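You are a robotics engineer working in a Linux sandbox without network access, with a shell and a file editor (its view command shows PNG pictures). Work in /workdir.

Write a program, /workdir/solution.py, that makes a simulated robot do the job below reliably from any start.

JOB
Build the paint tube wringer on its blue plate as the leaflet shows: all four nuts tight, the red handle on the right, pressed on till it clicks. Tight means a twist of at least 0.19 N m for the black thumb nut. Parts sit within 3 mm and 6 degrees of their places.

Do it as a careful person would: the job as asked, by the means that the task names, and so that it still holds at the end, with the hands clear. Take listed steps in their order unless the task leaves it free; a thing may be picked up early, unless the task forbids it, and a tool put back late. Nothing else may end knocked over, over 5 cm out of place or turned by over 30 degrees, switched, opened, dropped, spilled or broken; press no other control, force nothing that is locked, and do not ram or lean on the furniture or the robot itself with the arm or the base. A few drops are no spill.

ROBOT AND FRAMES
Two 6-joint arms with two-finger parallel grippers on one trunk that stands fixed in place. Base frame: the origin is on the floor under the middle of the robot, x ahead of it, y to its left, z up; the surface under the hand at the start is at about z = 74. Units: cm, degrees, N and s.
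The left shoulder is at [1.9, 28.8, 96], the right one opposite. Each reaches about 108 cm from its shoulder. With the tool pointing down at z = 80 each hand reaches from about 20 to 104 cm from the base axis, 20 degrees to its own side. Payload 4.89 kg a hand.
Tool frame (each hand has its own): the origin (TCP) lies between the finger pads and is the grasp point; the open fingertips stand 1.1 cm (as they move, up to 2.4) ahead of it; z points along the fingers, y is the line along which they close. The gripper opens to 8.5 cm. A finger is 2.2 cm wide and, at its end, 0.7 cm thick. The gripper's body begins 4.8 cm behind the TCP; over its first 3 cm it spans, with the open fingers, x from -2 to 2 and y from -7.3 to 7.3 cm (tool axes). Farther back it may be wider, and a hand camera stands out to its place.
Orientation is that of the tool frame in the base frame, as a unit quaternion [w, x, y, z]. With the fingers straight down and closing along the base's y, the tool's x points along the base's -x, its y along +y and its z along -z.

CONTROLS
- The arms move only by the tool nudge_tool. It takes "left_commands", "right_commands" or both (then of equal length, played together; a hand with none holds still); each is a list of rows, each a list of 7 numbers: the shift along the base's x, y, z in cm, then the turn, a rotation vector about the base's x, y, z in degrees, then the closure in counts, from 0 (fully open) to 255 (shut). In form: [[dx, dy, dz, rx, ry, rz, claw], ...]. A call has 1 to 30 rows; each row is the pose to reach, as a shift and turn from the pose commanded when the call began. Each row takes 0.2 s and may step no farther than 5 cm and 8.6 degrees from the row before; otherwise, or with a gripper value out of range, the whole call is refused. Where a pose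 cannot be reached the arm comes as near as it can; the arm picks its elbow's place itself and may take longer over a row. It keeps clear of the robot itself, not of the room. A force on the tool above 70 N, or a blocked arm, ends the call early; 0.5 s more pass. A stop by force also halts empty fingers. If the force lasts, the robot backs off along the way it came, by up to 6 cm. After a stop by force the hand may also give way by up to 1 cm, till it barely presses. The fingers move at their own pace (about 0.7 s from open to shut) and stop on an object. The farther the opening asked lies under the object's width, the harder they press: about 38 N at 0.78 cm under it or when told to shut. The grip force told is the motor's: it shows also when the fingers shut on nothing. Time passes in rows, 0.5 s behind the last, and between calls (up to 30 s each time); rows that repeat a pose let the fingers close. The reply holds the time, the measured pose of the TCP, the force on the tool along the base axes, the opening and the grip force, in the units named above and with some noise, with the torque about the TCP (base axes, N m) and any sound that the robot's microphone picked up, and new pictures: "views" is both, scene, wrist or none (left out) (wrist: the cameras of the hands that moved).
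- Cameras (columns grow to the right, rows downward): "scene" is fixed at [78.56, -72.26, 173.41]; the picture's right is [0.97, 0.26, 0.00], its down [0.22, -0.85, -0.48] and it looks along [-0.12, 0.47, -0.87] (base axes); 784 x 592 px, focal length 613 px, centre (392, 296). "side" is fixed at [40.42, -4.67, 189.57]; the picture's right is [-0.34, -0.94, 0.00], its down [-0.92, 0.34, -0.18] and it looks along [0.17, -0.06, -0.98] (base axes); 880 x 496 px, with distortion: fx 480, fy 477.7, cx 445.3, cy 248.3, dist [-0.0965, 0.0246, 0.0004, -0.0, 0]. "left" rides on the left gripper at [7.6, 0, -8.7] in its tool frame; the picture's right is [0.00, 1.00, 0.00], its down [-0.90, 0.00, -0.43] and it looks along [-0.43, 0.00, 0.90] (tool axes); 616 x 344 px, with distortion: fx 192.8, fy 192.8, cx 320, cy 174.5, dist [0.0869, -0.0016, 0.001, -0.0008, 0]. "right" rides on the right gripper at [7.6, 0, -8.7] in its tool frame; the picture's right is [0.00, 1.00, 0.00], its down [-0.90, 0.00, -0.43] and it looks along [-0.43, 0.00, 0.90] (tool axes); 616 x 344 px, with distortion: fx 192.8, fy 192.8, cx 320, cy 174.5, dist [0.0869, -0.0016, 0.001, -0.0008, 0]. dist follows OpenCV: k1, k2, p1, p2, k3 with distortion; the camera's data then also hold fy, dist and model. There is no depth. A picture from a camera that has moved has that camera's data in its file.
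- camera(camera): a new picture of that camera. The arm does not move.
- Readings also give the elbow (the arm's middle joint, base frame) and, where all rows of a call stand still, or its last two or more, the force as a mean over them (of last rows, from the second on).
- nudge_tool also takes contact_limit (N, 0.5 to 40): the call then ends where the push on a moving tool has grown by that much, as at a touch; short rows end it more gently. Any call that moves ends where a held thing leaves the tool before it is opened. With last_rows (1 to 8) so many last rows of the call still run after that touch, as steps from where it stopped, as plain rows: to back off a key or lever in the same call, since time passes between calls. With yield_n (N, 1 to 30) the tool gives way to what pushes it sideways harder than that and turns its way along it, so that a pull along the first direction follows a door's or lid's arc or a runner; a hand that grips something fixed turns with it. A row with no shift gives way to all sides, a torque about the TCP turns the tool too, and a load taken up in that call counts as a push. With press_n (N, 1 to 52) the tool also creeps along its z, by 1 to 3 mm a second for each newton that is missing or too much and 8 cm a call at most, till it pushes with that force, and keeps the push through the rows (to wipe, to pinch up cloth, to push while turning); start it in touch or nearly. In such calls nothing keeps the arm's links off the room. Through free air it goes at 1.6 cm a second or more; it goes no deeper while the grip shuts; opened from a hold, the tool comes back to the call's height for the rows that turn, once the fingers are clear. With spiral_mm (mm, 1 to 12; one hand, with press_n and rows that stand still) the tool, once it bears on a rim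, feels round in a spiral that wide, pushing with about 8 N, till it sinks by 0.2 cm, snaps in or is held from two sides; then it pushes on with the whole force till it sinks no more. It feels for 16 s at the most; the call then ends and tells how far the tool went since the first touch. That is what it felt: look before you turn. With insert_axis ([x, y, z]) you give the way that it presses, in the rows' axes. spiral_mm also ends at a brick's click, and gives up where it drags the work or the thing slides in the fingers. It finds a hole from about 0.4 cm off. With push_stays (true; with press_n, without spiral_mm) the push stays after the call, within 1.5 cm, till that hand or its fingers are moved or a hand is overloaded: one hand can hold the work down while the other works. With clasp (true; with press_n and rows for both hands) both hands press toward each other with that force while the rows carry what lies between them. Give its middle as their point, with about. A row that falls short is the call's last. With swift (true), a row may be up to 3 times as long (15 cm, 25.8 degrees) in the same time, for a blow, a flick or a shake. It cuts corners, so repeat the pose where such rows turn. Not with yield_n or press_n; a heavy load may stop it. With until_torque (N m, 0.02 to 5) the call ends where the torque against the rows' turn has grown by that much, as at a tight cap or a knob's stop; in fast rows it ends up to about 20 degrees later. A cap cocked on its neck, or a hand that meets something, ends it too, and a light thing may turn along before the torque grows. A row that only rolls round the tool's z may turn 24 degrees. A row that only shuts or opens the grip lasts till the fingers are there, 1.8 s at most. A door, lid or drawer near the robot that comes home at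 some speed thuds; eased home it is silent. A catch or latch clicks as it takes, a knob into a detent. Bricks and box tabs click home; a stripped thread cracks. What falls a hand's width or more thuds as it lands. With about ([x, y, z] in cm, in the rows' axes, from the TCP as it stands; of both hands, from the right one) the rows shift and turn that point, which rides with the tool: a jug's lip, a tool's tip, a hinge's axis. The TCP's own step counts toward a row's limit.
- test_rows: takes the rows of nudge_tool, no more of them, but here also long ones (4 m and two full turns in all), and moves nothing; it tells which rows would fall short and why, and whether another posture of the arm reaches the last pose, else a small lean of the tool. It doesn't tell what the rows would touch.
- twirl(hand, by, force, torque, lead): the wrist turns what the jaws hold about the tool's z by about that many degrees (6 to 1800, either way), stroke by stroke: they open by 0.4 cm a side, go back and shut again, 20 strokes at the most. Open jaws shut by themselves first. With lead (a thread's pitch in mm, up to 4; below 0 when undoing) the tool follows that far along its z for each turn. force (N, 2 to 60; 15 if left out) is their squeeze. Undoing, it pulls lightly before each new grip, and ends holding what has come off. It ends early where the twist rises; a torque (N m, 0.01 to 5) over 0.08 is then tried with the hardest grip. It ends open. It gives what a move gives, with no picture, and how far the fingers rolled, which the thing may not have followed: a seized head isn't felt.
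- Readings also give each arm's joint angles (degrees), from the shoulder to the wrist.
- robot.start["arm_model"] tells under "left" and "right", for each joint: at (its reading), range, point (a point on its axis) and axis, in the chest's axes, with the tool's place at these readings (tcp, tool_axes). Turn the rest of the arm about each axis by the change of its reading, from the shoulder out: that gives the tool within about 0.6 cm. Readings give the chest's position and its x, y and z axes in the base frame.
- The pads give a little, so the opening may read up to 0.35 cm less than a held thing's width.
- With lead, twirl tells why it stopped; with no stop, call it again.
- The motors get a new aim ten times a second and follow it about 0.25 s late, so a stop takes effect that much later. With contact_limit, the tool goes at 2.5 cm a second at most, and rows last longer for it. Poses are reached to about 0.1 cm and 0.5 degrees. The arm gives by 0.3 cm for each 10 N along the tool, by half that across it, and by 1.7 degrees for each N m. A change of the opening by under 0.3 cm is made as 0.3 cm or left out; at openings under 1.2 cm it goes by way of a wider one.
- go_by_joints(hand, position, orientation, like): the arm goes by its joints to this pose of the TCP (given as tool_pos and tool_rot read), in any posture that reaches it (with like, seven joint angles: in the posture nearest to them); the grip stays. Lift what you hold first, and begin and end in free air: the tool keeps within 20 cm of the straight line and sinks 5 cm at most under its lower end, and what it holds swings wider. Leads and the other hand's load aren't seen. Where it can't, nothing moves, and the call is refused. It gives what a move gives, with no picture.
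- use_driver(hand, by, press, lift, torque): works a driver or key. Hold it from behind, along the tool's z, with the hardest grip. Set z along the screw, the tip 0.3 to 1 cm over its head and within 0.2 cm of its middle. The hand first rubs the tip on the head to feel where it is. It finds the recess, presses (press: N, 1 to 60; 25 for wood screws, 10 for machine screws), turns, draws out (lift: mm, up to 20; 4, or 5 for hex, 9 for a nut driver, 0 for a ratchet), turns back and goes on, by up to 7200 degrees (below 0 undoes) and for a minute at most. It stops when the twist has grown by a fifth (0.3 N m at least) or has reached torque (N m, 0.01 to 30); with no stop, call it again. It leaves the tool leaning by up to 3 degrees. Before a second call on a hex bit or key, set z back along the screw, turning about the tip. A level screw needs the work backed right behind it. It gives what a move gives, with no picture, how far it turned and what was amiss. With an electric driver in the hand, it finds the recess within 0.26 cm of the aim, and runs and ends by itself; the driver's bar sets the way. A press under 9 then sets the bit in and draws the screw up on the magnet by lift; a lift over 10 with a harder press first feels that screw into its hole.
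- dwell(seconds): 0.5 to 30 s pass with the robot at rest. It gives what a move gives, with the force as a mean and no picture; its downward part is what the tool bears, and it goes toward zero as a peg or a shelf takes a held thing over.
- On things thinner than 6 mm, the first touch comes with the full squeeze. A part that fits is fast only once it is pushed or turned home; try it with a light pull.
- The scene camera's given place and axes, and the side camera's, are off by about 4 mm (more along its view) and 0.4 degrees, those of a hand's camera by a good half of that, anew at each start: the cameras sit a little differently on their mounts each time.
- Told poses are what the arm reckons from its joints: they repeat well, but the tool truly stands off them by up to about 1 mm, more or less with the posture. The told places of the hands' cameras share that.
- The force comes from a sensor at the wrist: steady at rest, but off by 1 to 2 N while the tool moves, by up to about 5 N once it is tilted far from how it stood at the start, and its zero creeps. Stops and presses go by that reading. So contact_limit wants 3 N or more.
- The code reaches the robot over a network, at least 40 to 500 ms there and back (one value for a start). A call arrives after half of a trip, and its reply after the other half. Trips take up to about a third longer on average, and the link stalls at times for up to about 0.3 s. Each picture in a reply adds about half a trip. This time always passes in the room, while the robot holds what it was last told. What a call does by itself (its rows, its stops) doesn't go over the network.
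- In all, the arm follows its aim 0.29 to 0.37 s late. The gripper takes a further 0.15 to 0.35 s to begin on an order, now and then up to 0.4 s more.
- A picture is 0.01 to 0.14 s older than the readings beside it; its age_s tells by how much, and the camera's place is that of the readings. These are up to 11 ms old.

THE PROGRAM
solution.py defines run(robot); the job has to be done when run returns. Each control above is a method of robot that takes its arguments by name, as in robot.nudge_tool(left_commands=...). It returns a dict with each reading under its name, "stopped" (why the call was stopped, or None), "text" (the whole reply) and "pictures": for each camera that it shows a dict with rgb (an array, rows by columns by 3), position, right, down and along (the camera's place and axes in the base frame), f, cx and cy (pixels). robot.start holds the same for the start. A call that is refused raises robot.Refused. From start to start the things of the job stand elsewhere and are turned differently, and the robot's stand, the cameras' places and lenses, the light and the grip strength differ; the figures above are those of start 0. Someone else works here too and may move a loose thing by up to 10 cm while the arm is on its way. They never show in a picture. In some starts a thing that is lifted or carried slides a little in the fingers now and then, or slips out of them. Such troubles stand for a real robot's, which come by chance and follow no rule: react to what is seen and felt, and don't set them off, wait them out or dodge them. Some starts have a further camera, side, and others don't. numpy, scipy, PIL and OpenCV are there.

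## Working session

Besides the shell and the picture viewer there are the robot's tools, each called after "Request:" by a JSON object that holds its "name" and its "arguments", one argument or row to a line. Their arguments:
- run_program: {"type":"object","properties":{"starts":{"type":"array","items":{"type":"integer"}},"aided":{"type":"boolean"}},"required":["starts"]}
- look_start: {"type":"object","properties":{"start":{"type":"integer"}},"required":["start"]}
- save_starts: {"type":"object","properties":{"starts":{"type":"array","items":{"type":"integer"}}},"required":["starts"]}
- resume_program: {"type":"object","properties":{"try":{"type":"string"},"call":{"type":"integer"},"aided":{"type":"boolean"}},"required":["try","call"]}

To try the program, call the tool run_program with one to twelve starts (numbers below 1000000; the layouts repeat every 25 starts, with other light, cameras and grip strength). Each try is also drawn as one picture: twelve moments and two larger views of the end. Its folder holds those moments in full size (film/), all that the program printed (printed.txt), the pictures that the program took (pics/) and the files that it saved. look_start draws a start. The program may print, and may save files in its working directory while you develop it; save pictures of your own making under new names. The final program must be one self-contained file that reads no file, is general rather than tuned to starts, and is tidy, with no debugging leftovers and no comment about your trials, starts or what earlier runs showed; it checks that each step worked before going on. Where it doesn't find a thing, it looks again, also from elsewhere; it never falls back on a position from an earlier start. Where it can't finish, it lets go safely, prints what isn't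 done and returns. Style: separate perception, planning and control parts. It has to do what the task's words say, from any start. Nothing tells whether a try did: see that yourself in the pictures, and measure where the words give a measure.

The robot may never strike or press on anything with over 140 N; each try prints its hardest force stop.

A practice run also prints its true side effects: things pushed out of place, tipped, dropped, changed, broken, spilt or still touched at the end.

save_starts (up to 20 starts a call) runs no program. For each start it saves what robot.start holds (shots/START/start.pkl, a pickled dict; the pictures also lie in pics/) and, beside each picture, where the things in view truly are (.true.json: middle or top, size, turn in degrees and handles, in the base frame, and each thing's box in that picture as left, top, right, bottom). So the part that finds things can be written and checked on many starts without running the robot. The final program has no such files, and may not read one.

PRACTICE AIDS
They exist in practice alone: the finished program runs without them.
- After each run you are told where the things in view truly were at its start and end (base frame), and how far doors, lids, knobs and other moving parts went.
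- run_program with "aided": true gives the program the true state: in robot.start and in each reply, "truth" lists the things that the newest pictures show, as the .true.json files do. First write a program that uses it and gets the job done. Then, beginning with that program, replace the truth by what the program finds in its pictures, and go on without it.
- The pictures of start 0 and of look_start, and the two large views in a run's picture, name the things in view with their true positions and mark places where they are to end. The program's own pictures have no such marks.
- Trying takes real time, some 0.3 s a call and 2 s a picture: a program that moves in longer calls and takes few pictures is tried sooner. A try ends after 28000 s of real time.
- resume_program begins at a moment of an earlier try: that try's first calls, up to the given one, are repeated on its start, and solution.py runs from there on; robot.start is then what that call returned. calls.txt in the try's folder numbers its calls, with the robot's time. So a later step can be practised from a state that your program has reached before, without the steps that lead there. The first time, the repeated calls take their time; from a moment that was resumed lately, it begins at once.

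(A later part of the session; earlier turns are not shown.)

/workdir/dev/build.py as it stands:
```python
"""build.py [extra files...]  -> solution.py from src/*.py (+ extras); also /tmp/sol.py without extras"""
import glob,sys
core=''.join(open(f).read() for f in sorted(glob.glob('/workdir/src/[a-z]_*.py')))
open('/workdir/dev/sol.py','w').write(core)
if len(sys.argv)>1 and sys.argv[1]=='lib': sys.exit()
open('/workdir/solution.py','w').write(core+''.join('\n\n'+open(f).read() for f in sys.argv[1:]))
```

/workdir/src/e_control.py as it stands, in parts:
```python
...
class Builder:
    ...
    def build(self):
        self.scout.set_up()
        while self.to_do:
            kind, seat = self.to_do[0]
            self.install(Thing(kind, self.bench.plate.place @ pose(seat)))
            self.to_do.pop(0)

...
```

```bash
cd /workdir
for s in 57 58 59 60 61; do echo "== $s"; grep -B4 "TROUBLE.*slipped" runs/009_start$s/trace.txt | cut -c1-200; grep -A40 "TROUBLE.*slipped" runs/009_start$s/trace.txt | grep -m1 "= locate" | cut -c1-150; done
```

```text
== 57
#328 666s r fetch>pick_up>grip [ 65.45 -38.36  77.27] yaw-87 ln1 F [-0.3  0.6 -0.1] w 7.6 
#329 667s r fetch>pick_up>look [ 65.45 -38.36  77.27] yaw-87 ln1 F [-0.3  0.9  0.1] w 7.6 
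   = in_fingers red bar d[-0.05  0.    0.06] r[-0.03  3.94  0.05] hits0.95 TRUE-[-0.06  0.07 -0.03] tilt 0 cpu0.0
#330 668s r fetch>pick_up>move [ 65.4  -38.36  79.29] yaw-87 ln1 F [-0.4  0.3 -0.5] w 6.51 ['stopped in row 4 (right hand): the held thing left the tool; the commanded pose is now the measured one']
   ! TROUBLE the red bar has slipped out of the fingers
   = locate red bar [ 65.45 -38.44  76.15 179.89   6.35   0.  ] tilt0 sc0.88 ev216 TRUE-[ 0.05 -0.06 -0.05] tilt 0 cpu3.1
== 58
#182 428s r fetch>pick_up>grip [ 56.27 -15.36  77.81] yaw51 ln0 F [ 1.  -0.6  0.7] w 2.39 
#183 429s r fetch>pick_up>look [ 56.27 -15.36  77.81] yaw51 ln0 F [ 1.2 -0.8  0.7] w 2.39 
   = in_fingers black spacer d[-0.08  0.    0.12] r[-0.04  0.25  0.07] hits0.74 TRUE-[-0.02 -0.09  0.07] tilt 0 cpu0.0
#184 431s r fetch>pick_up>move [ 56.28 -15.37  79.82] yaw51 ln0 F [-0.3 -0.7  0.1] w 0.0 ['stopped in row 4 (right hand): the held thing left the tool; the commanded pose is now the measured one']
   ! TROUBLE the black spacer has slipped out of the fingers
   = locate black spacer [  57.01  -15.19   75.34   75.72 -163.3     0.  ] tilt0 sc0.85 ev332 TRUE-[-0.01 -0.01 -0.14] tilt 0 cpu4.0
== 59
   = in_fingers bronze block d[-0.05 -0.01  0.06] r[-0.03 -0.44  0.05] hits0.82 TRUE-[-0.01 -0.08  0.06] tilt 0 cpu0.0
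#116 282s r fetch>pick_up>move [65.77  2.21 79.53] yaw39 ln5 F [-0.2 -0.4 -0.6] w 2.4 
   = set_down_pose [  59.24   -4.86   77.5    45.4  -169.43    1.88] cpu0.0
#117 284s r fetch>set_down>go>move [59.27 -4.82 80.53] yaw30 ln5 F [-0.3  0.   0.5] w 0.0 ['stopped in row 8 (right hand): the held thing left the tool; the commanded pose is now the measured one']
   ! TROUBLE the bronze block has slipped out of the fingers
   = locate bronze block [58.97 -4.98 74.82  0.    0.   29.59] tilt0 sc0.80 ev271 TRUE-[ 0.03 -0.02 -0.12] tilt 0 cpu3.6
== 60
   = in_fingers black spacer d[-0.03  0.01  0.04] r[ 0.02 -1.34  0.03] hits0.78 TRUE-[-0.02 -0.04  0.01] tilt 0 cpu0.0
#281 640s r fetch>pick_up>move [73.01  7.01 79.73] yaw-0 ln0 F [ 0.  -0.2 -0.2] w 2.39 
   = seat_pose [ 73.54 -14.26  80.85  -0.04 180.     0.  ] cpu0.0
#282 641s r seat>lower_into>line_up>go>move [73.04  5.65 90.1 ] yaw-0 ln0 F [0.1 0.  0.4] w 0.0 ['stopped in row 5 (right hand): the held thing left the tool; the commanded pose is now the measured on
   ! TROUBLE the black spacer has slipped out of the fingers
   = locate black spacer [ 75.83  11.13  75.48  65.68 -71.52  65.68] tilt90 sc0.80 ev258 TRUE-[-0.03 -0.03 -0.08] tilt 90 cpu4.5
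== 61
#308 875s r fetch>pick_up>grip [41.11 -2.46 77.67] yaw57 ln0 F [-0.5  0.   0.1] w 2.39 
#309 876s r fetch>pick_up>look [41.11 -2.46 77.67] yaw57 ln0 F [-0.5  0.1  0.2] w 2.39 
   = in_fingers black spacer d[-0.08 -0.    0.1 ] r[-0.02 -0.49  0.05] hits0.76 TRUE-[-0.05  0.    0.18] tilt 0 cpu0.0
#310 878s r fetch>pick_up>move [41.09 -2.47 79.7 ] yaw57 ln0 F [-0.5  0.  -0.9] w 0.0 ['stopped in row 4 (right hand): the held thing left the tool; the commanded pose is now the measured one']
   ! TROUBLE the black spacer has slipped out of the fingers
   = locate black spacer [41.49 -2.68 75.22  0.   -0.   45.21] tilt0 sc0.83 ev294 TRUE-[ 0.01  0.08 -0.02] tilt 0 cpu4.1
```

```bash
cd /workdir && wc -l src/*.py dev/*.py && ls runs
```

```text
   192 src/a_geometry.py
   246 src/b_parts.py
   645 src/c_perception.py
   331 src/d_planning.py
   454 src/e_control.py
     6 dev/build.py
    38 dev/cam.py
    34 dev/ctl.py
    89 dev/exp1.py
    21 dev/exp2.py
    20 dev/fit2.py
    18 dev/fit3.py
    47 dev/fit4.py
    29 dev/fit5.py
    20 dev/fitplate.py
    68 dev/log.py
    14 dev/mont.py
    35 dev/replay.py
  1868 dev/sol.py
    25 dev/t_close.py
    26 dev/t_floor.py
    13 dev/t_lean.py
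    48 dev/t_plan.py
    27 dev/t_survey.py
    26 dev/t_tumble.py
    46 dev/tools.py
    87 dev/vis0.py
  4473 total
003_start0
004_start0
005_start2
006_start2
007_start25
007_start26
007_start28
007_start29
007_start30
007_start32
007_start35
007_start38
007_start40
007_start44
007_start47
007_start48
008_start0
008_start51
008_start53
009_start51
009_start53
009_start54
009_start55
009_start56
009_start57
009_start58
009_start59
009_start60
009_start61
009_start62
009_start63
```

```bash
cd /workdir && cat src/e_control.py
```

```text
# ======================================================================================
# Control
# ======================================================================================

LIGHT_TOUCH = 5
NUT_TORQUE, NUT_PITCH = 0.3, 1.0
HANDLE_BORE, HANDLE_PUSH = 1.6, 55


def claw_for(opening):
    return int(round(255 * np.clip(1 - opening / WIDEST, 0, 1)))


class Arm:
    """One arm with its gripper and camera. Every move starts from the measured pose."""

    ROWS, ROW_SHIFT, ROW_TURN = 30, 4.5, 8.0

    def __init__(self, robot, side):
        self.robot, self.side = robot, side
        self.reach = Reach(robot.start, side)
        self.mount = CAMERA_MOUNT
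        self.claw = 0
        self.grasp = None
        self.heard = []
        self.read(robot.start)

    def read(self, reply):
        w, *xyz = reply[f"{self.side}_tool_rot"]
        self.tool = pose(reply[f"{self.side}_tool_pos"], Rotation.from_quat([*xyz, w]).as_matrix())
        self.opening = reply[f"{self.side}_opening"]
        self.force = np.array(reply[f"{self.side}_ft_force"])
        self.heard += [line for line in reply["text"].splitlines() if line.startswith("heard")]
        return reply

    @property
    def position(self):
        return self.tool[:3, 3]

    @property
    def tip_height(self):
        return apply(self.tool, tip_ahead(self.opening) * Z)[2]

    @property
    def holding(self):
        return self.grasp is not None and abs(self.opening - self.grasp.width) < 0.4

    @property
    def load(self):
        return Thing(self.grasp.kind, self.tool @ self.grasp.held)

    def look(self):
        picture = self.play([self.tool], views="wrist")["pictures"][self.side]
        return View.from_hand(picture, self.position, self.mount, self.opening)

    def play(self, poses, **options):
        """One call whose rows are these poses."""
        rows = [[*map(float, target[:3, 3] - self.position),
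                 *map(float, turn_vector(target[:3, :3] @ self.tool[:3, :3].T)), self.claw]
                for target in poses]
        reply = self.read(self.robot.nudge_tool(**{f"{self.side}_commands": rows}, **options))
        if self.grasp is not None and not self.holding:
            raise Trouble(f"the {self.grasp.kind.name} has slipped out of the fingers")
        return reply

    def move(self, *targets, pace=1.0):
        """Go through the poses on straight lines, in free air."""
        rows = []
        for start, end in zip((self.tool, *targets), targets):
            rows += self.reach.line(start, end, self.ROW_SHIFT * pace, self.ROW_TURN)
        rows.append(rows[-1])
        while rows:
            count = 1
            while count < min(len(rows), self.ROWS) and turn_between(self.tool, rows[count]) < 165:
                count += 1
            reply = self.play(rows[:count])
            if reply["stopped"] or np.linalg.norm(self.position - rows[count - 1][:3, 3]) > 1.5:
                raise Trouble(f"the {self.side} arm fell short ({reply['stopped']})")
            rows = rows[count:]

    def settle(self, target):
        """Go to the pose, and take up what is left of the arm's error."""
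        for _ in range(4):
            self.move(target, pace=0.4)
            error = np.linalg.norm(self.position - target[:3, 3])
            if error < 0.035 and turn_between(self.tool, target) < 0.25:
                return

    def feel(self, shift, limit=LIGHT_TOUCH, step=0.4):
        """Go straight until the push has grown by the limit; tells whether it did."""
        count = int(np.clip(np.ceil(np.linalg.norm(shift) / step), 1, self.ROWS))
        rows = [shifted(self.tool, shift * k / count) for k in range(1, count + 1)]
        return bool(self.play(rows, contact_limit=limit)["stopped"])

    def grip(self, opening):
        if self.claw != claw_for(opening):
            self.claw = claw_for(opening)
            self.play([self.tool])

    def let_go(self, gap=0.8):
        """Open by the gap; gives the part as it was left."""
        thing, self.grasp = self.load, None
        self.grip(self.opening + gap)
        return thing

    def twirl(self, by):
        """Screw the nut between the fingers; gives the angle, and whether it met a stop."""
        self.grasp = None
        reply = self.read(self.robot.twirl(hand=self.side, by=by, torque=NUT_TORQUE,
                                           lead=float(np.copysign(NUT_PITCH, by))))
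        self.claw = claw_for(self.opening)
        return reply.get("fingers rolled", 0), "torque asked for" in (reply["stopped"] or "")


class Hands:
    """Takes the arms about the bench, one at a time, and picks parts up and sets them down."""

    def __init__(self, robot):
        self.right, self.left = Arm(robot, "right"), Arm(robot, "left")
        self.bench = None
        self.working = self.left

    def planner(self, arm):
        return Planner(self.bench, arm.reach)

    def go(self, arm, goal):
        """Travel clear of all that is known, once the other arm has made room."""
        if self.working is not arm:
            self.park()
            self.working = arm
        way = self.planner(arm).route(arm.tool, goal, arm.opening, arm.grasp) if self.bench else [goal]
        arm.move(*way, pace=0.6 if arm.grasp else 1.0)

    def park(self):
        self.go(self.working, PARKED[self.working.side])

    def look_from(self, arm, tools):
        views = []
        for tool in tools:
            self.go(arm, tool)
            arm.grip(WIDEST)
            views.append(arm.look())
        return views

    def withdraw(self, arm):
        """Draw the hand back along its fingers until they are clear of what is around them."""
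        planner = self.planner(arm)
        for back in np.arange(1.5, 12, 0.5):
            if planner.clearance(backed(arm.tool, back), WIDEST) > 1 and planner.clearance(
                    backed(arm.tool, back), 0) > 0.5:
                break
        arm.move(backed(arm.tool, back), pace=0.3)

    def pick_up(self, arm, thing, grasp, tool):
        name = thing.kind.name
        arm.grip(grasp.opening)
        self.go(arm, backed(tool))
        seen = seen_again(self.bench.unmasked([arm.look()], thing), thing)
        if seen.score < 0.25:
            raise Trouble(f"the {name} is no longer where it was")
        correction = seen.place @ inverse(thing.place)
        thing.place, place = seen.place, correction @ tool @ grasp.held
        tool = grasp.tool(place)
        arm.settle(backed(tool, 0.8 * STANDOFF))
        arm.feel(tool[:3, 3] - arm.position)
        if np.linalg.norm(tool[:3, 3] - arm.position) > 0.3:
            raise Trouble(f"the fingers met something on their way to the {name}")
        grasp = grasp.closed_on(inverse(arm.tool) @ place)
        arm.grip(0)
        if abs(arm.opening - grasp.width) > 0.35:
            arm.grip(grasp.opening)
            raise Trouble(f"the fingers did not close on the {name} as they should")
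        self.bench.loose.remove(thing)
        arm.grasp = grasp
        arm.as_taken = in_fingers(arm.look(), grasp.kind, grasp.held)
        arm.move(shifted(arm.tool, 2 * Z), pace=0.2)

    def check_grasp(self, arm):
        view = arm.look()
        now = in_fingers(view, arm.grasp.kind, arm.as_taken)
        return view, now

    def set_down(self, arm):
        """Stand the held part on a bare spot of the table."""
        planner, kind = self.planner(arm), arm.grasp.kind
        for _ in range(4):
            tool = planner.set_down_pose(arm.grasp, arm.tool, kind.rests)
            if tool is None:
                break
            self.go(arm, shifted(tool, 3 * Z))
            view, _ = self.check_grasp(arm)
            self.bench.floor.update([view], self.bench.things + [arm.load])
            if planner.clearance(shifted(tool, 0.5 * Z), arm.grasp.opening, arm.grasp) > 0.4:
                arm.feel(-3.6 * Z, 4, step=0.25)
                self.bench.loose.append(arm.let_go())
                return self.withdraw(arm)
        raise Trouble(f"there is no room to set the {kind.name} down")


class Scout:
    """Finds the plate and the parts with the hands' cameras."""

    def __init__(self, hands):
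        self.hands = hands
        self.last_seen = {}

    def survey(self, yaw):
        hands = self.hands
        return {arm: hands.look_from(arm, filter(arm.reach.allows, survey_poses(arm.side, yaw)))
                for arm in (hands.left, hands.right)}

    def set_up(self):
        """Find the plate, calibrate the cameras on it and take stock of the parts."""
        hands = self.hands
        right, left = hands.right, hands.left
        for yaw in (0, 60, -60):
            views = self.survey(yaw)
            for arm in views:
                arm.mount = rough_mount(views[arm])
            plates = spot([view.remounted(right.mount) for view in views[right]], [PLATE], TABLE)
            if plates and plates[0].score > 0.4:
                break
        else:
            raise Trouble("the plate is nowhere to be seen")
        plate = plates[0]
        close = best_views(views[right], plate) + hands.look_from(right, plate_poses(plate))
        right.mount, plate.place = calibrate(close, right.mount, plate.place, (1, 1, 0.1, 3))
        plate.place[2, 3] = self.touch_plate(plate) - PLATE_TOP
        right.mount, plate.place = calibrate(close, right.mount, plate.place, (1, 1, 0.005, 3))
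        left.mount, _ = calibrate(views[left], left.mount, plate.place, (0.03, 0.03, 0.03, 0.05))
        hands.bench = Bench(plate)
        hands.bench.take_stock([view.remounted(arm.mount) for arm in views for view in views[arm]])

    def touch_plate(self, plate):
        """The height of the plate's top, felt behind the studs."""
        arm = self.hands.right
        above = hand_pose(apply(plate.place, (4.2, 0, 15)), 90)
        arm.move(above)
        arm.grip(0)
        arm.move(shifted(above, (PLATE_TOP + tip_ahead(0) + 1 - 15) * Z), pace=0.6)
        touched = arm.feel(-2 * Z, 4, step=0.1)
        height = arm.tip_height
        arm.move(above)
        if not touched:
            raise Trouble("the plate is not where it was seen")
        return height

    def arms_for(self, point):
        """Both arms, the one that is better placed to work at the point first."""
        right, left = self.hands.right, self.hands.left
        near = right.reach.allows(hand_pose(point + 2 * Z), hand_pose(point + 10 * Z))
        if near or (np.linalg.norm(point - right.reach.pivot)
                    < np.linalg.norm(point - left.reach.pivot)):
            return right, left
        return left, right

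    def find(self, kind):
        """A loose part of the kind, whose pose has just been measured."""
        bench = self.hands.bench
        for search, sure in ((None, 0.55), (0, 0.55), (100, 0.55), (-100, 0.45)):
            if search is not None:
                bench.search([view for views in self.survey(search).values() for view in views], kind)
            for _ in range(2 * kind.count + 2):
                if kind in self.last_seen:
                    self.look_around(self.last_seen.pop(kind), kind)
                things = [thing for thing in bench.loose if thing.kind is kind]
                if not things:
                    break
                thing = min(things, key=lambda thing: thing.apart(bench.plate.position))
                if self.inspect(thing, sure):
                    return thing
            if search == 100:
                bench.mistaken.clear()
        raise Trouble(f"no {kind.name} is to be seen")

    def look_around(self, point, kind):
        """Look for a missing part from several sides of where it was last."""
        bench, arm = self.hands.bench, self.arms_for(point)[0]
        tools = self.hands.planner(arm).overlooks(point)
        bench.search(self.hands.look_from(arm, tools), kind)

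    def inspect(self, thing, sure):
        """Measure the thing's pose from close by; tells whether it is there."""
        bench, arm = self.hands.bench, self.arms_for(thing.position)[0]
        views = self.hands.look_from(arm, self.hands.planner(arm).viewpoints(thing, arm.tool))
        found = locate(bench.unmasked(views, thing), thing)
        if found.score < sure:
            bench.loose.remove(thing)
            bench.mistaken.append(thing)
            self.last_seen[thing.kind] = thing.position
            return False
        thing.place, thing.score = found.place, found.score
        bench.floor.update(views, bench.things)
        return True


class Builder:
    """Works through the leaflet. The right hand builds; either hand fetches."""

    ATTEMPTS = 8

    def __init__(self, robot):
        self.hands = Hands(robot)
        self.scout = Scout(self.hands)
        self.arm = self.hands.right
        self.to_do = leaflet_steps()

    @property
    def bench(self):
        return self.hands.bench

    def build(self):
        self.scout.set_up()
        while self.to_do:
            kind, seat = self.to_do[0]
            self.install(Thing(kind, self.bench.plate.place @ pose(seat)))
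            self.to_do.pop(0)

    def install(self, seat):
        for _ in range(self.ATTEMPTS):
            try:
                if self.fetch(seat.kind):
                    return self.seat(seat)
            except Trouble as trouble:
                print(f"{seat.kind.name}: {trouble}")
                self.recover()
        raise Trouble(f"the {seat.kind.name} could not be fitted")

    def fetch(self, kind):
        """Take a part so that it can go into its seat, or else set it down handier."""
        hands = self.hands
        thing = self.scout.find(kind)
        if plan := hands.planner(self.arm).grasp_for_seat(thing):
            hands.pick_up(self.arm, thing, *plan)
            return True
        for arm in self.scout.arms_for(thing.position):
            if plan := hands.planner(arm).grasp_to_shift(thing):
                hands.pick_up(arm, thing, *plan)
                hands.set_down(arm)
                return False
        raise Trouble(f"the {kind.name} lies where the fingers cannot take it")

    def recover(self):
        """Come back to an empty hand in free air."""
        arm = self.hands.working
        if arm.holding:
            arm.move(shifted(arm.tool, 2 * Z), pace=0.3)
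            return self.hands.set_down(arm)
        if arm.grasp is not None:
            self.scout.last_seen[arm.grasp.kind] = arm.load.position
            arm.grasp = None
        self.hands.withdraw(arm)

    def seat(self, seat):
        kind = seat.kind
        if kind is HANDLE:
            self.press_on(seat)
        else:
            self.lower_into(seat)
        if kind is NUT:
            self.tighten(seat)
        else:
            self.arm.let_go(0.35 if kind is SILVER else 0.8)
        self.bench.fixed.append(seat)
        self.hands.withdraw(self.arm)
        if kind is WHITE:
            self.press_down(seat)
        self.confirm(seat)

    def line_up(self, seat, offset):
        """Bring the held part to an offset from its seat; gives the tool's pose at the seat."""
        arm, planner = self.arm, self.hands.planner(self.arm)
        target = planner.seat_pose(arm.grasp, seat.place, arm.tool)
        self.hands.go(arm, shifted(target, offset + 1.0 * unit(offset)))
        self.hands.check_grasp(arm)
        arm.settle(shifted(target, offset))
        return target

    def lower_into(self, seat):
        arm, kind = self.arm, seat.kind
        depth = self.bench.level + kind.mouth + 0.35 - seat.position[2]
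        target = self.line_up(seat, depth * Z)
        beyond = 0 if kind is WHITE else 0.5
        arm.feel((kind.short - beyond - depth) * Z)
        if arm.position[2] - target[2, 3] > kind.short + 0.35:
            arm.play([arm.tool] * 3, press_n=8, spiral_mm=4, insert_axis=[0, 0, -1])
        if arm.position[2] - target[2, 3] > kind.short + 0.35:
            arm.move(shifted(arm.tool, (target[2, 3] + depth - arm.position[2]) * Z), pace=0.3)
            raise Trouble("it did not go down into its seat")

    def press_down(self, seat):
        """Push a top block down with shut fingers, until it is flush with its cheek."""
        arm, flush = self.arm, self.bench.level + CHEEK_TOP
        above = hand_pose((*seat.position[:2], flush + tip_ahead(0) + 1.5),
                          180 * round(arm.reach.yaw(arm.tool) / 180))
        arm.grip(0)
        arm.settle(above)
        arm.feel(-2 * Z, 10, step=0.2)
        proud = arm.tip_height - flush
        self.hands.withdraw(arm)
        if proud > 0.25:
            raise Trouble("it stands proud of its cheek")

    def tighten(self, seat):
        for _ in range(6):
            _, stopped = self.arm.twirl(1800)
            if stopped:
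                return
        raise Trouble("it does not tighten")

    def press_on(self, seat):
        """Slide the handle onto the gold roller's shaft and push until it clicks."""
        arm, along = self.arm, seat.place[:3, 1]
        target = self.line_up(seat, -(HANDLE_BORE + 0.5) * along)
        arm.heard.clear()
        rest = arm.force
        arm.feel((HANDLE_BORE + 1) * along, 8, step=0.15)
        if (target[:3, 3] - arm.position) @ along > 0.5:
            arm.move(shifted(arm.tool, -2 * along), pace=0.3)
            raise Trouble("it did not slide onto the shaft")
        for _ in range(10):
            if any("snap" in sound for sound in arm.heard) or (rest - arm.force) @ along > HANDLE_PUSH:
                break
            arm.play([shifted(arm.tool, 0.3 * along)] * 2)
        for _ in range(2):
            arm.play([shifted(arm.tool, -0.035 * ((rest - arm.force) @ along) * along)] * 2)

    def confirm(self, seat):
        arm = self.arm
        arm.grip(WIDEST)
        seen = [rated(self.bench.unmasked([arm.look()], seat), seat.kind, seat.place)]
        if seen[0].score < 0.45:
            for tool in self.hands.planner(arm).viewpoints(seat, arm.tool):
                views = self.hands.look_from(arm, [tool])
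                seen.append(rated(self.bench.unmasked(views, seat), seat.kind, seat.place))
        return seen

    def finish(self):
        """Leave both hands empty and clear of the work."""
        if self.hands.working.grasp is not None:
            self.recover()
        self.hands.park()


def run(robot):
    builder = Builder(robot)
    try:
        builder.build()
        print("The wringer is built.")
    except (Trouble, robot.Refused) as trouble:
        print(f"Stopped: {trouble}. Not done:", ", ".join(kind.name for kind, _ in builder.to_do))
    builder.finish()
```

```bash
cd /workdir && cat src/a_geometry.py src/b_parts.py
```

```text
import copy
import itertools
from dataclasses import dataclass, replace
from functools import cached_property, lru_cache

import cv2
import numpy as np
from scipy.spatial import ConvexHull
from scipy.spatial.transform import Rotation


# ======================================================================================
# Geometry (cm, degrees; a pose is a 4 x 4 matrix)
# ======================================================================================

X, Y, Z = np.eye(3)


def pose(position=(0, 0, 0), rotation=np.eye(3)):
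    matrix = np.eye(4)
    matrix[:3, :3], matrix[:3, 3] = rotation, position
    return matrix


def turn(vector):
    """Rotation matrix of a rotation vector in degrees."""
    return cv2.Rodrigues(np.radians(np.asarray(vector, float)))[0]


def turn_vector(rotation):
    return Rotation.from_matrix(rotation).as_rotvec(degrees=True)


def turn_between(a, b):
    cosine = ((a[:3, :3] * b[:3, :3]).sum() - 1) / 2
    return np.degrees(np.arccos(np.clip(cosine, -1, 1)))


def swing(start, end):
    """The least rotation that takes one direction to another."""
    return turn(unit(np.cross(start, end)) * angle_between(start, end))


def inverse(matrix):
    return pose(-matrix[:3, :3].T @ matrix[:3, 3], matrix[:3, :3].T)


def apply(matrix, points):
    return np.asarray(points, float) @ matrix[:3, :3].T + matrix[:3, 3]


def shifted(matrix, shift):
    return pose(matrix[:3, 3] + shift, matrix[:3, :3])


def nudged(matrix, step):
    """The pose shifted by step[:3] and turned about its own origin by step[3:]."""
    return pose(matrix[:3, 3] + step[:3], turn(step[3:]) @ matrix[:3, :3])


def unit(vectors):
    vectors = np.asarray(vectors, float)
    return vectors / (np.linalg.norm(vectors, axis=-1, keepdims=True) + 1e-12)


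def angle_between(a, b):
    return np.degrees(np.arccos(np.clip(unit(a) @ unit(b), -1, 1)))


def heading(direction):
    return np.degrees(np.arctan2(direction[1], direction[0]))


def wrapped(angle, period=360):
    return (angle + period / 2) % period - period / 2


def box(x, y, z):
    """Corners of a box; a number stands for a range centred on zero."""
    ranges = [(-r / 2, r / 2) if np.isscalar(r) else r for r in (x, y, z)]
    return np.array(list(itertools.product(*ranges)), float)


def prism(outline, axis, low, high):
    """Corners of a convex outline drawn out along an axis (0, 1 or 2)."""
    return np.vstack([np.insert(np.array(outline, float), axis, level, 1) for level in (low, high)])


def circle(radius, centre=(0, 0), sides=24):
    angles = np.arange(sides) * 2 * np.pi / sides
    return radius * np.c_[np.cos(angles), np.sin(angles)] + centre


def cylinder(radius, axis, low, high, centre=(0, 0), sides=24):
    return prism(circle(radius, centre, sides), axis, low, high)


class Solid:
    """A union of convex pieces, with points sampled along the edges that a picture shows.

    holes are (centre, normal, radius) of circles that lie in the solid's faces.
    """

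    SHARP = np.cos(np.radians(35))

    def __init__(self, pieces, holes=(), spacing=0.14):
        self.pieces = [np.asarray(piece, float) for piece in pieces]
        self.holes = [(np.array(c, float), np.array(n, float), r) for c, n, r in holes]
        self.spacing = spacing
        self.hulls = [ConvexHull(piece) for piece in self.pieces]
        self.planes = [np.unique(hull.equations.round(7), axis=0) for hull in self.hulls]
        self.corners = np.vstack(self.pieces)
        self.radius = np.linalg.norm(self.corners, axis=1).max()

    @cached_property
    def edges(self):
        """Rows of point, tangent, the normals of the two faces, and whether it is sharp."""
        samples = np.vstack([self._edge_samples(hull) for hull in self.hulls])
        samples = samples[self._is_real_edge(samples)]
        return np.vstack([samples] + [self._hole_samples(*hole) for hole in self.holes])

    @cached_property
    def probes(self):
        """Points on the corners and edges, thinned out, to test for collisions with."""
        points = np.vstack([self.corners, self.edges[:, :3]])
        return points[np.unique(np.round(points / 0.3), axis=0, return_index=True)[1]]

    def _edge_samples(self, hull):
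        samples = []
        for face, neighbours in enumerate(hull.neighbors):
            for corner, other in enumerate(neighbours):
                left, right = hull.equations[[face, other], :3]
                if other < face or left @ right > 0.9999:
                    continue
                a, b = hull.points[np.delete(hull.simplices[face], corner)]
                count = max(1, round(np.linalg.norm(b - a) / self.spacing))
                for share in (np.arange(count) + 0.5) / count:
                    samples.append([*(a + share * (b - a)), *unit(b - a), *left, *right,
                                    left @ right < self.SHARP])
        return np.array(samples)

    def _is_real_edge(self, samples):
        """False where an edge is buried in another piece or runs through a flat face."""
        angles = (np.arange(24) + 0.5) * np.pi / 12
        u, v = samples[:, 6:9], np.cross(samples[:, 3:6], samples[:, 6:9])
        ring = samples[:, None, :3] + 0.01 * (
            np.cos(angles)[:, None] * u[:, None] + np.sin(angles)[:, None] * v[:, None])
        filled = (self.distance(ring) < 0).sum(1)
        return np.where(samples[:, 12] > 0, (abs(filled - 12) > 1) & (filled < 22), filled <= 12)

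    @staticmethod
    def _hole_samples(centre, normal, radius):
        u = unit(np.cross(normal, (0.3, 0.5, 0.7)))
        spokes = circle(1, sides=20) @ np.array([u, np.cross(normal, u)])
        normals = np.tile(normal, (len(spokes), 1))
        return np.c_[centre + radius * spokes, np.cross(normal, spokes), normals, normals,
                     np.ones(len(spokes))]

    def placed(self, place):
        return [apply(place, piece) for piece in self.pieces]

    def distance(self, points):
        """A lower bound of the distance to the solid; negative inside it."""
        return np.min([(points @ p[:, :3].T + p[:, 3]).max(-1) for p in self.planes], axis=0)

    def gap(self, points, far):
        """The least distance of any of the points, or `far` if none is nearer."""
        low, high = self.corners.min(0) - far, self.corners.max(0) + far
        near = points[((points > low) & (points < high)).all(1)]
        return min(far, self.distance(near).min()) if len(near) else far

    def hides(self, points, eye):
        """Which of the points the solid hides from the eye (all in the solid's frame)."""
        hidden = np.zeros(len(points), bool)
        for planes in self.planes:
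            start = points @ planes[:, :3].T + planes[:, 3] + 0.012
            slope = (eye - points) @ planes[:, :3].T
            crossing = -start / np.where(abs(slope) < 1e-9, 1e-9, slope)
            enter = np.where(slope <= -1e-9, crossing, 0).max(1)
            leave = np.where(slope > -1e-9, crossing, 1).min(1)
            hidden |= np.maximum(enter, 0) < np.minimum(leave, 1)
        return hidden

    def visible_edges(self, eye):
        """Points and tangents of the edge samples that are seen from the eye."""
        points, tangents, left, right, sharp = np.split(self.edges, (3, 6, 9, 12), axis=1)
        sight = unit(eye - points)
        left, right = (sight * left).sum(1), (sight * right).sum(1)
        facing = np.where(sharp[:, 0] > 0, np.maximum(left, right) > 0.03, left * right < 0)
        index = np.flatnonzero(facing)
        index = index[~self.hides(points[index], eye)]
        return points[index], tangents[index]


# ======================================================================================
# The parts, the leaflet's steps and the gripper
#
# A part's frame has its origin in the part's middle and lies as in the finished wringer:
# x away from the robot, y along the rollers to the left, z up.
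# ======================================================================================

TABLE = 74.0
SIDES = (-1, 1)
HALF_TURNS = [turn(180 * axis) for axis in (X, Y, Z)]

PLATE_TOP, CHEEK_TOP, STUD_TOP = 0.8, 7.1, 9.5
ROLLER_X, STUD_SPREAD, CHEEK_Y = 1.0, 2.6, 5.3
STUDS = [(ROLLER_X + a * STUD_SPREAD, b * CHEEK_Y) for a in (1, -1) for b in (1, -1)]


def plate_solid(stud_foot):
    ramp = [(-5.56, 0.7), (-5.56, 0.85), (-1.59, 3.6), (-1.03, 3.6), (-1.03, 0.7)]
    bolts = [cylinder(0.533, 2, 0.7, 1.1, (4.9 * a, 7.9 * b), 6) for a in SIDES for b in SIDES]
    studs = [cylinder(0.3, 2, stud_foot, STUD_TOP, centre) for centre in STUDS]
    return Solid([box(11.97, 17.96, (0, PLATE_TOP)), prism(ramp, 1, -3.4, 3.4)] + bolts + studs,
                 spacing=0.2)


def board_solid():
    rails = [box((1.2 * side, 2.0 * side), (0.9, 9.6), (0.7, 1.6)) for side in SIDES]
    return Solid([box(10.0, 20.8, (0, 0.8))] + rails, spacing=0.4)


def cradle_solid():
    forks = [box((1.8 * a, 3.8 * a), (4.9 * b, 5.7 * b), (0.7, 3.0)) for a in SIDES for b in SIDES]
    return Solid([box(9.6, 12.6, (0, 0.8))] + forks, spacing=0.4)


def cheek_solid():
    posts = [box((1.02 * side, 3.8 * side), 1.6, 6.3) for side in SIDES]
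    holes = [((STUD_SPREAD * a, 0, 3.15 * b), b * Z, 0.33) for a in SIDES for b in SIDES]
    return Solid(posts + [box(2.2, 1.6, (-3.15, -2.35))], holes)


def block_solid(height, groove_below, groove_above):
    core = (0.45 * groove_below - height / 2, height / 2 - 0.45 * groove_above)
    pieces = [box(1.1, 2.4, core)]
    for side in SIDES:
        pieces.append(box((0.5 * side, 0.97 * side), 2.4, height))
        pieces += [box((0.9 * side, 1.4 * side), (0.85 * end, 1.2 * end), height) for end in SIDES]
    return Solid(pieces, spacing=0.1)


def bar_solid():
    holes = [((STUD_SPREAD * a, 0, 0.5 * b), b * Z, 0.34) for a in SIDES for b in SIDES]
    return Solid([box(7.6, 1.6, 1.0)], holes)


def roller_solid(splined):
    pieces = [cylinder(1.15, 1, -3.9, 3.9), cylinder(0.5, 1, -6.7, 6.7)]
    return Solid(pieces + [cylinder(0.42, 1, -8.4, -6.6)] * splined)


def nut_solid():
    head, boss = cylinder(1.16, 2, -0.23, 0.65, sides=48), cylinder(0.65, 2, -0.65, -0.2)
    return Solid([head, boss], [(0.65 * side * Z, side * Z, 0.28) for side in SIDES])


def handle_solid():
    """The mouth of its bore lies at y = 2.2."""
    hub = np.vstack([cylinder(0.9, 1, 0.5, 2.2), cylinder(0.4, 1, -0.4, 0.5)])
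    wing = np.array([(0, -0.1), (1.48, 0.9), (2.88, 0.22), (2.87, -2.12), (1.28, -2.18),
                     (0, -1.18)])
    wings = [prism(wing * (side, 1), 2, -0.33, 0.33) for side in SIDES]
    return Solid([hub] + wings, [((0, 2.2, 0), Y, 0.42)], spacing=0.1)


@dataclass(eq=False)
class Site:
    """Where a part can be pinched: a point, the line of closing and the width there.

    The line may turn about `axis` by the angles in `rolls`.
    """

    point: tuple
    across: np.ndarray
    width: float
    axis: np.ndarray = None
    rolls: tuple = (0,)


@dataclass(eq=False)
class Kind:
    """A kind of thing. It goes into its seat by its first site."""

    name: str
    colour: str
    solid: Solid
    symmetries: list = ()
    sites: list = ()
    round_about: np.ndarray = None
    count: int = 1
    depth: float = 0.0  # how far the fingertips reach past the first site
    stored_at: float = 0.0  # how high above the table it is kept
    mouth: float = 0.0  # how high above the table its origin is when it begins to go in
    short: float = 0.0  # how far above its seat it stops while the fingers hold it

    @property
    def shallowest(self):
        """The least depth at which the fingertips still hold it."""
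        return -0.45 if self.round_about is None and self.height(np.eye(3)) > 0.6 else 0.1

    def height(self, rotation):
        """How high its origin lies when it rests on a level surface, turned so."""
        return -(self.solid.corners @ rotation[2, :3]).min()

    @cached_property
    def rests(self):
        """The ways it can lie on a table, from upright to upside down."""
        ways = [np.eye(3), *(turn(90 * axis) for axis in (X, -X, Y, -Y)), HALF_TURNS[1]]
        highest = min(3.3, 2.2 * self.height(ways[0]))
        return sorted((way for way in ways if self.height(way) <= highest), key=self.tilt)

    def alike(self, place):
        """The poses that look the same as this one."""
        return [place] + [place @ pose(rotation=symmetry) for symmetry in self.symmetries]

    def tilt(self, place):
        """By how much a thing turned so leans from upright."""
        ups = [twin[2, :3] for twin in self.alike(pose(rotation=place[:3, :3]))]
        if self.round_about is None:
            return min(angle_between(up, Z) for up in ups)
        wanted = angle_between(Z, self.round_about)
        return min(abs(angle_between(up, self.round_about) - wanted) for up in ups)

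    def levelled(self, place, within):
        """The pose swung onto the way of resting that it is within some degrees of, if any."""
        if self.round_about is None:
            aims = [(axis * np.sign(axis[2]), Z) for axis in place[:3, :3].T]
        else:
            axis = place[:3, :3] @ self.round_about
            aims = [(axis, unit(axis * (1, 1, 0))), (axis, Z * np.sign(axis[2]))]
        now, aim = min(aims, key=lambda pair: angle_between(*pair))
        if angle_between(now, aim) < within:
            return pose(place[:3, 3], swing(now, aim) @ place[:3, :3])
        return None


def block_sites(height):
    return [Site((0, 0, 0), Y, 2.4), Site((0, 0, 0), X, 2.8), Site((0, 0, 0), Z, height)]


PLATE = Kind("plate", "blue", plate_solid(stud_foot=0.7))
PLATE_MARKS = plate_solid(stud_foot=7.6)  # below their threads the studs mirror the plate
BOARD = Kind("board", "wood", board_solid())
CRADLE = Kind("cradle", "wood", cradle_solid(), HALF_TURNS[2:])

ALL_ROUND = range(-180, 180, 15)
ROLLER_SITES = [Site((0, 0, 0), X, 2.3, Y, ALL_ROUND)]
CHEEK_SITES = [Site((0, 0, 1.6), X, 7.6), Site((2.4, 0, 1.6), Y, 1.6)]
BAR_SITES = [Site((0, 0, 0), X, 7.6), Site((0, 0, 0), Y, 1.6), Site((0, 0, 0), Z, 1.0)]

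CHEEK = Kind("cheek", "grey", cheek_solid(), HALF_TURNS[2:], CHEEK_SITES,
             count=2, depth=0.95, mouth=STUD_TOP + 3.15)
BRONZE = Kind("bronze block", "yellow", block_solid(1.5, False, True), HALF_TURNS[2:],
              block_sites(1.5), count=2, depth=0.5, mouth=CHEEK_TOP + 0.75)
SPACER = Kind("black spacer", "black", block_solid(2.5, True, True), HALF_TURNS,
              block_sites(2.5), count=2, depth=-0.1, mouth=CHEEK_TOP + 1.25)
WHITE = Kind("white block", "grey", block_solid(1.4, True, False), HALF_TURNS[2:],
             block_sites(1.4), count=2, mouth=CHEEK_TOP + 0.7, short=0.5)
SILVER = Kind("silver roller", "grey", roller_solid(False), HALF_TURNS[2:], ROLLER_SITES, Y,
              depth=0.5, stored_at=1.55, mouth=CHEEK_TOP + 0.5, short=0.4)
GOLD = Kind("gold roller", "yellow", roller_solid(True), [], ROLLER_SITES, Y,
            depth=0.7, stored_at=1.55, mouth=CHEEK_TOP + 0.5)
BAR = Kind("red bar", "red", bar_solid(), HALF_TURNS, BAR_SITES,
           count=2, depth=0.3, stored_at=1.6, mouth=STUD_TOP + 0.5)
NUT = Kind("thumb nut", "black", nut_solid(), [turn(90 * k * Z) for k in (1, 2, 3)],
           [Site((0, 0, 0.2), Y, 2.4, Z, range(0, 90, 15))], Z,
           count=4, depth=0.45, stored_at=0.3, mouth=STUD_TOP + 0.65, short=0.45)
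HANDLE = Kind("red handle", "red", handle_solid(), HALF_TURNS[1:2],
              [Site((0, -0.9, 0), X, 5.78, Y, range(-15, 16, 3))], depth=0.6, stored_at=0.85)
PARTS = [CHEEK, BRONZE, SILVER, SPACER, GOLD, WHITE, BAR, NUT, HANDLE]


@dataclass(eq=False)
class Thing:
    kind: Kind
    place: np.ndarray
    score: float = 1.0  # how well the pictures bear it out, up to 1
    evidence: float = 0.0  # how much of them it explains, to compare its poses by

    @property
    def position(self):
        return self.place[:3, 3]

    @property
    def shape(self):
        return self.kind.solid, self.place

    @property
    def pieces(self):
        return self.kind.solid.placed(self.place)

    def apart(self, point):
        return np.linalg.norm(self.position - point)


def leaflet_steps():
    """Each part and its seat in the plate's frame, in the leaflet's order."""
    def pair(kind, height):
        return [(kind, (ROLLER_X, side * CHEEK_Y, height)) for side in (1, -1)]

    return [*pair(CHEEK, 3.95), *pair(BRONZE, 2.35), (SILVER, (ROLLER_X, 0, 3.1)),
            *pair(SPACER, 4.35), (GOLD, (ROLLER_X, 0, 5.6)), *pair(WHITE, 6.3), *pair(BAR, 7.6),
            *[(NUT, (x, y, 8.75)) for x, y in STUDS], (HANDLE, (ROLLER_X, -9.0, 5.6))]


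DOWN = np.diag([-1.0, 1.0, -1.0])
WIDEST = 8.5
CAMERA_MOUNT = pose((7.58, 0, -8.74), turn((0, -25.5, 0)) @ turn((0, 0, 90)))
WRIST = Solid([cylinder(4.3, 2, -29, -7.8, sides=8), box((3, 10), 7, (-12.5, -7.8))], spacing=1.2)
WRIST_JOINTS = Solid([cylinder(4.5, 1, -5.5, 10, sides=8), cylinder(4.5, 0, -5.5, 19, (10, 0), 8)],
                     spacing=1.5)


def tip_ahead(opening):
    """How far the fingertips stand ahead of the TCP."""
    return np.sqrt(5.7 ** 2 - (opening / 2 - 0.55) ** 2) - 3.29


@lru_cache
def finger_solid(opening):
    """The fingers with their links, and the palm, in the tool's frame."""
    tip = np.array([opening / 2, tip_ahead(opening)])
    knuckle, outer = circle(0.62, tip + (0.55, -5.15), 8), circle(0.62, tip + (2.55, -5.25), 8)
    outlines = [(1.1, tip + [(0, 0), (0.7, 0), (0.75, -3.75), (0, -3.75)]),
                (0.7, tip + [(0.6, -0.2), (1.12, -0.65), (1.2, -5), (0.6, -5)]),
                (1.95, np.vstack([knuckle, circle(0.7, (1.1, -8.0), 8)])),
                (1.35, np.vstack([knuckle, outer, circle(0.8, (6.9, -8.4), 8)]))]
    pieces = [prism(outline * (side, 1), 0, -half, half)
              for half, outline in outlines for side in SIDES]
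    return Solid(pieces + [box(4.0, 5.0, (-9, -5.1))], spacing=0.5)


def pad_solid(opening):
    tip = tip_ahead(opening)
    return Solid([box(2.2, (side * opening / 2, side * (opening / 2 + 0.6)), (tip - 3.75, tip))
                  for side in SIDES])
```

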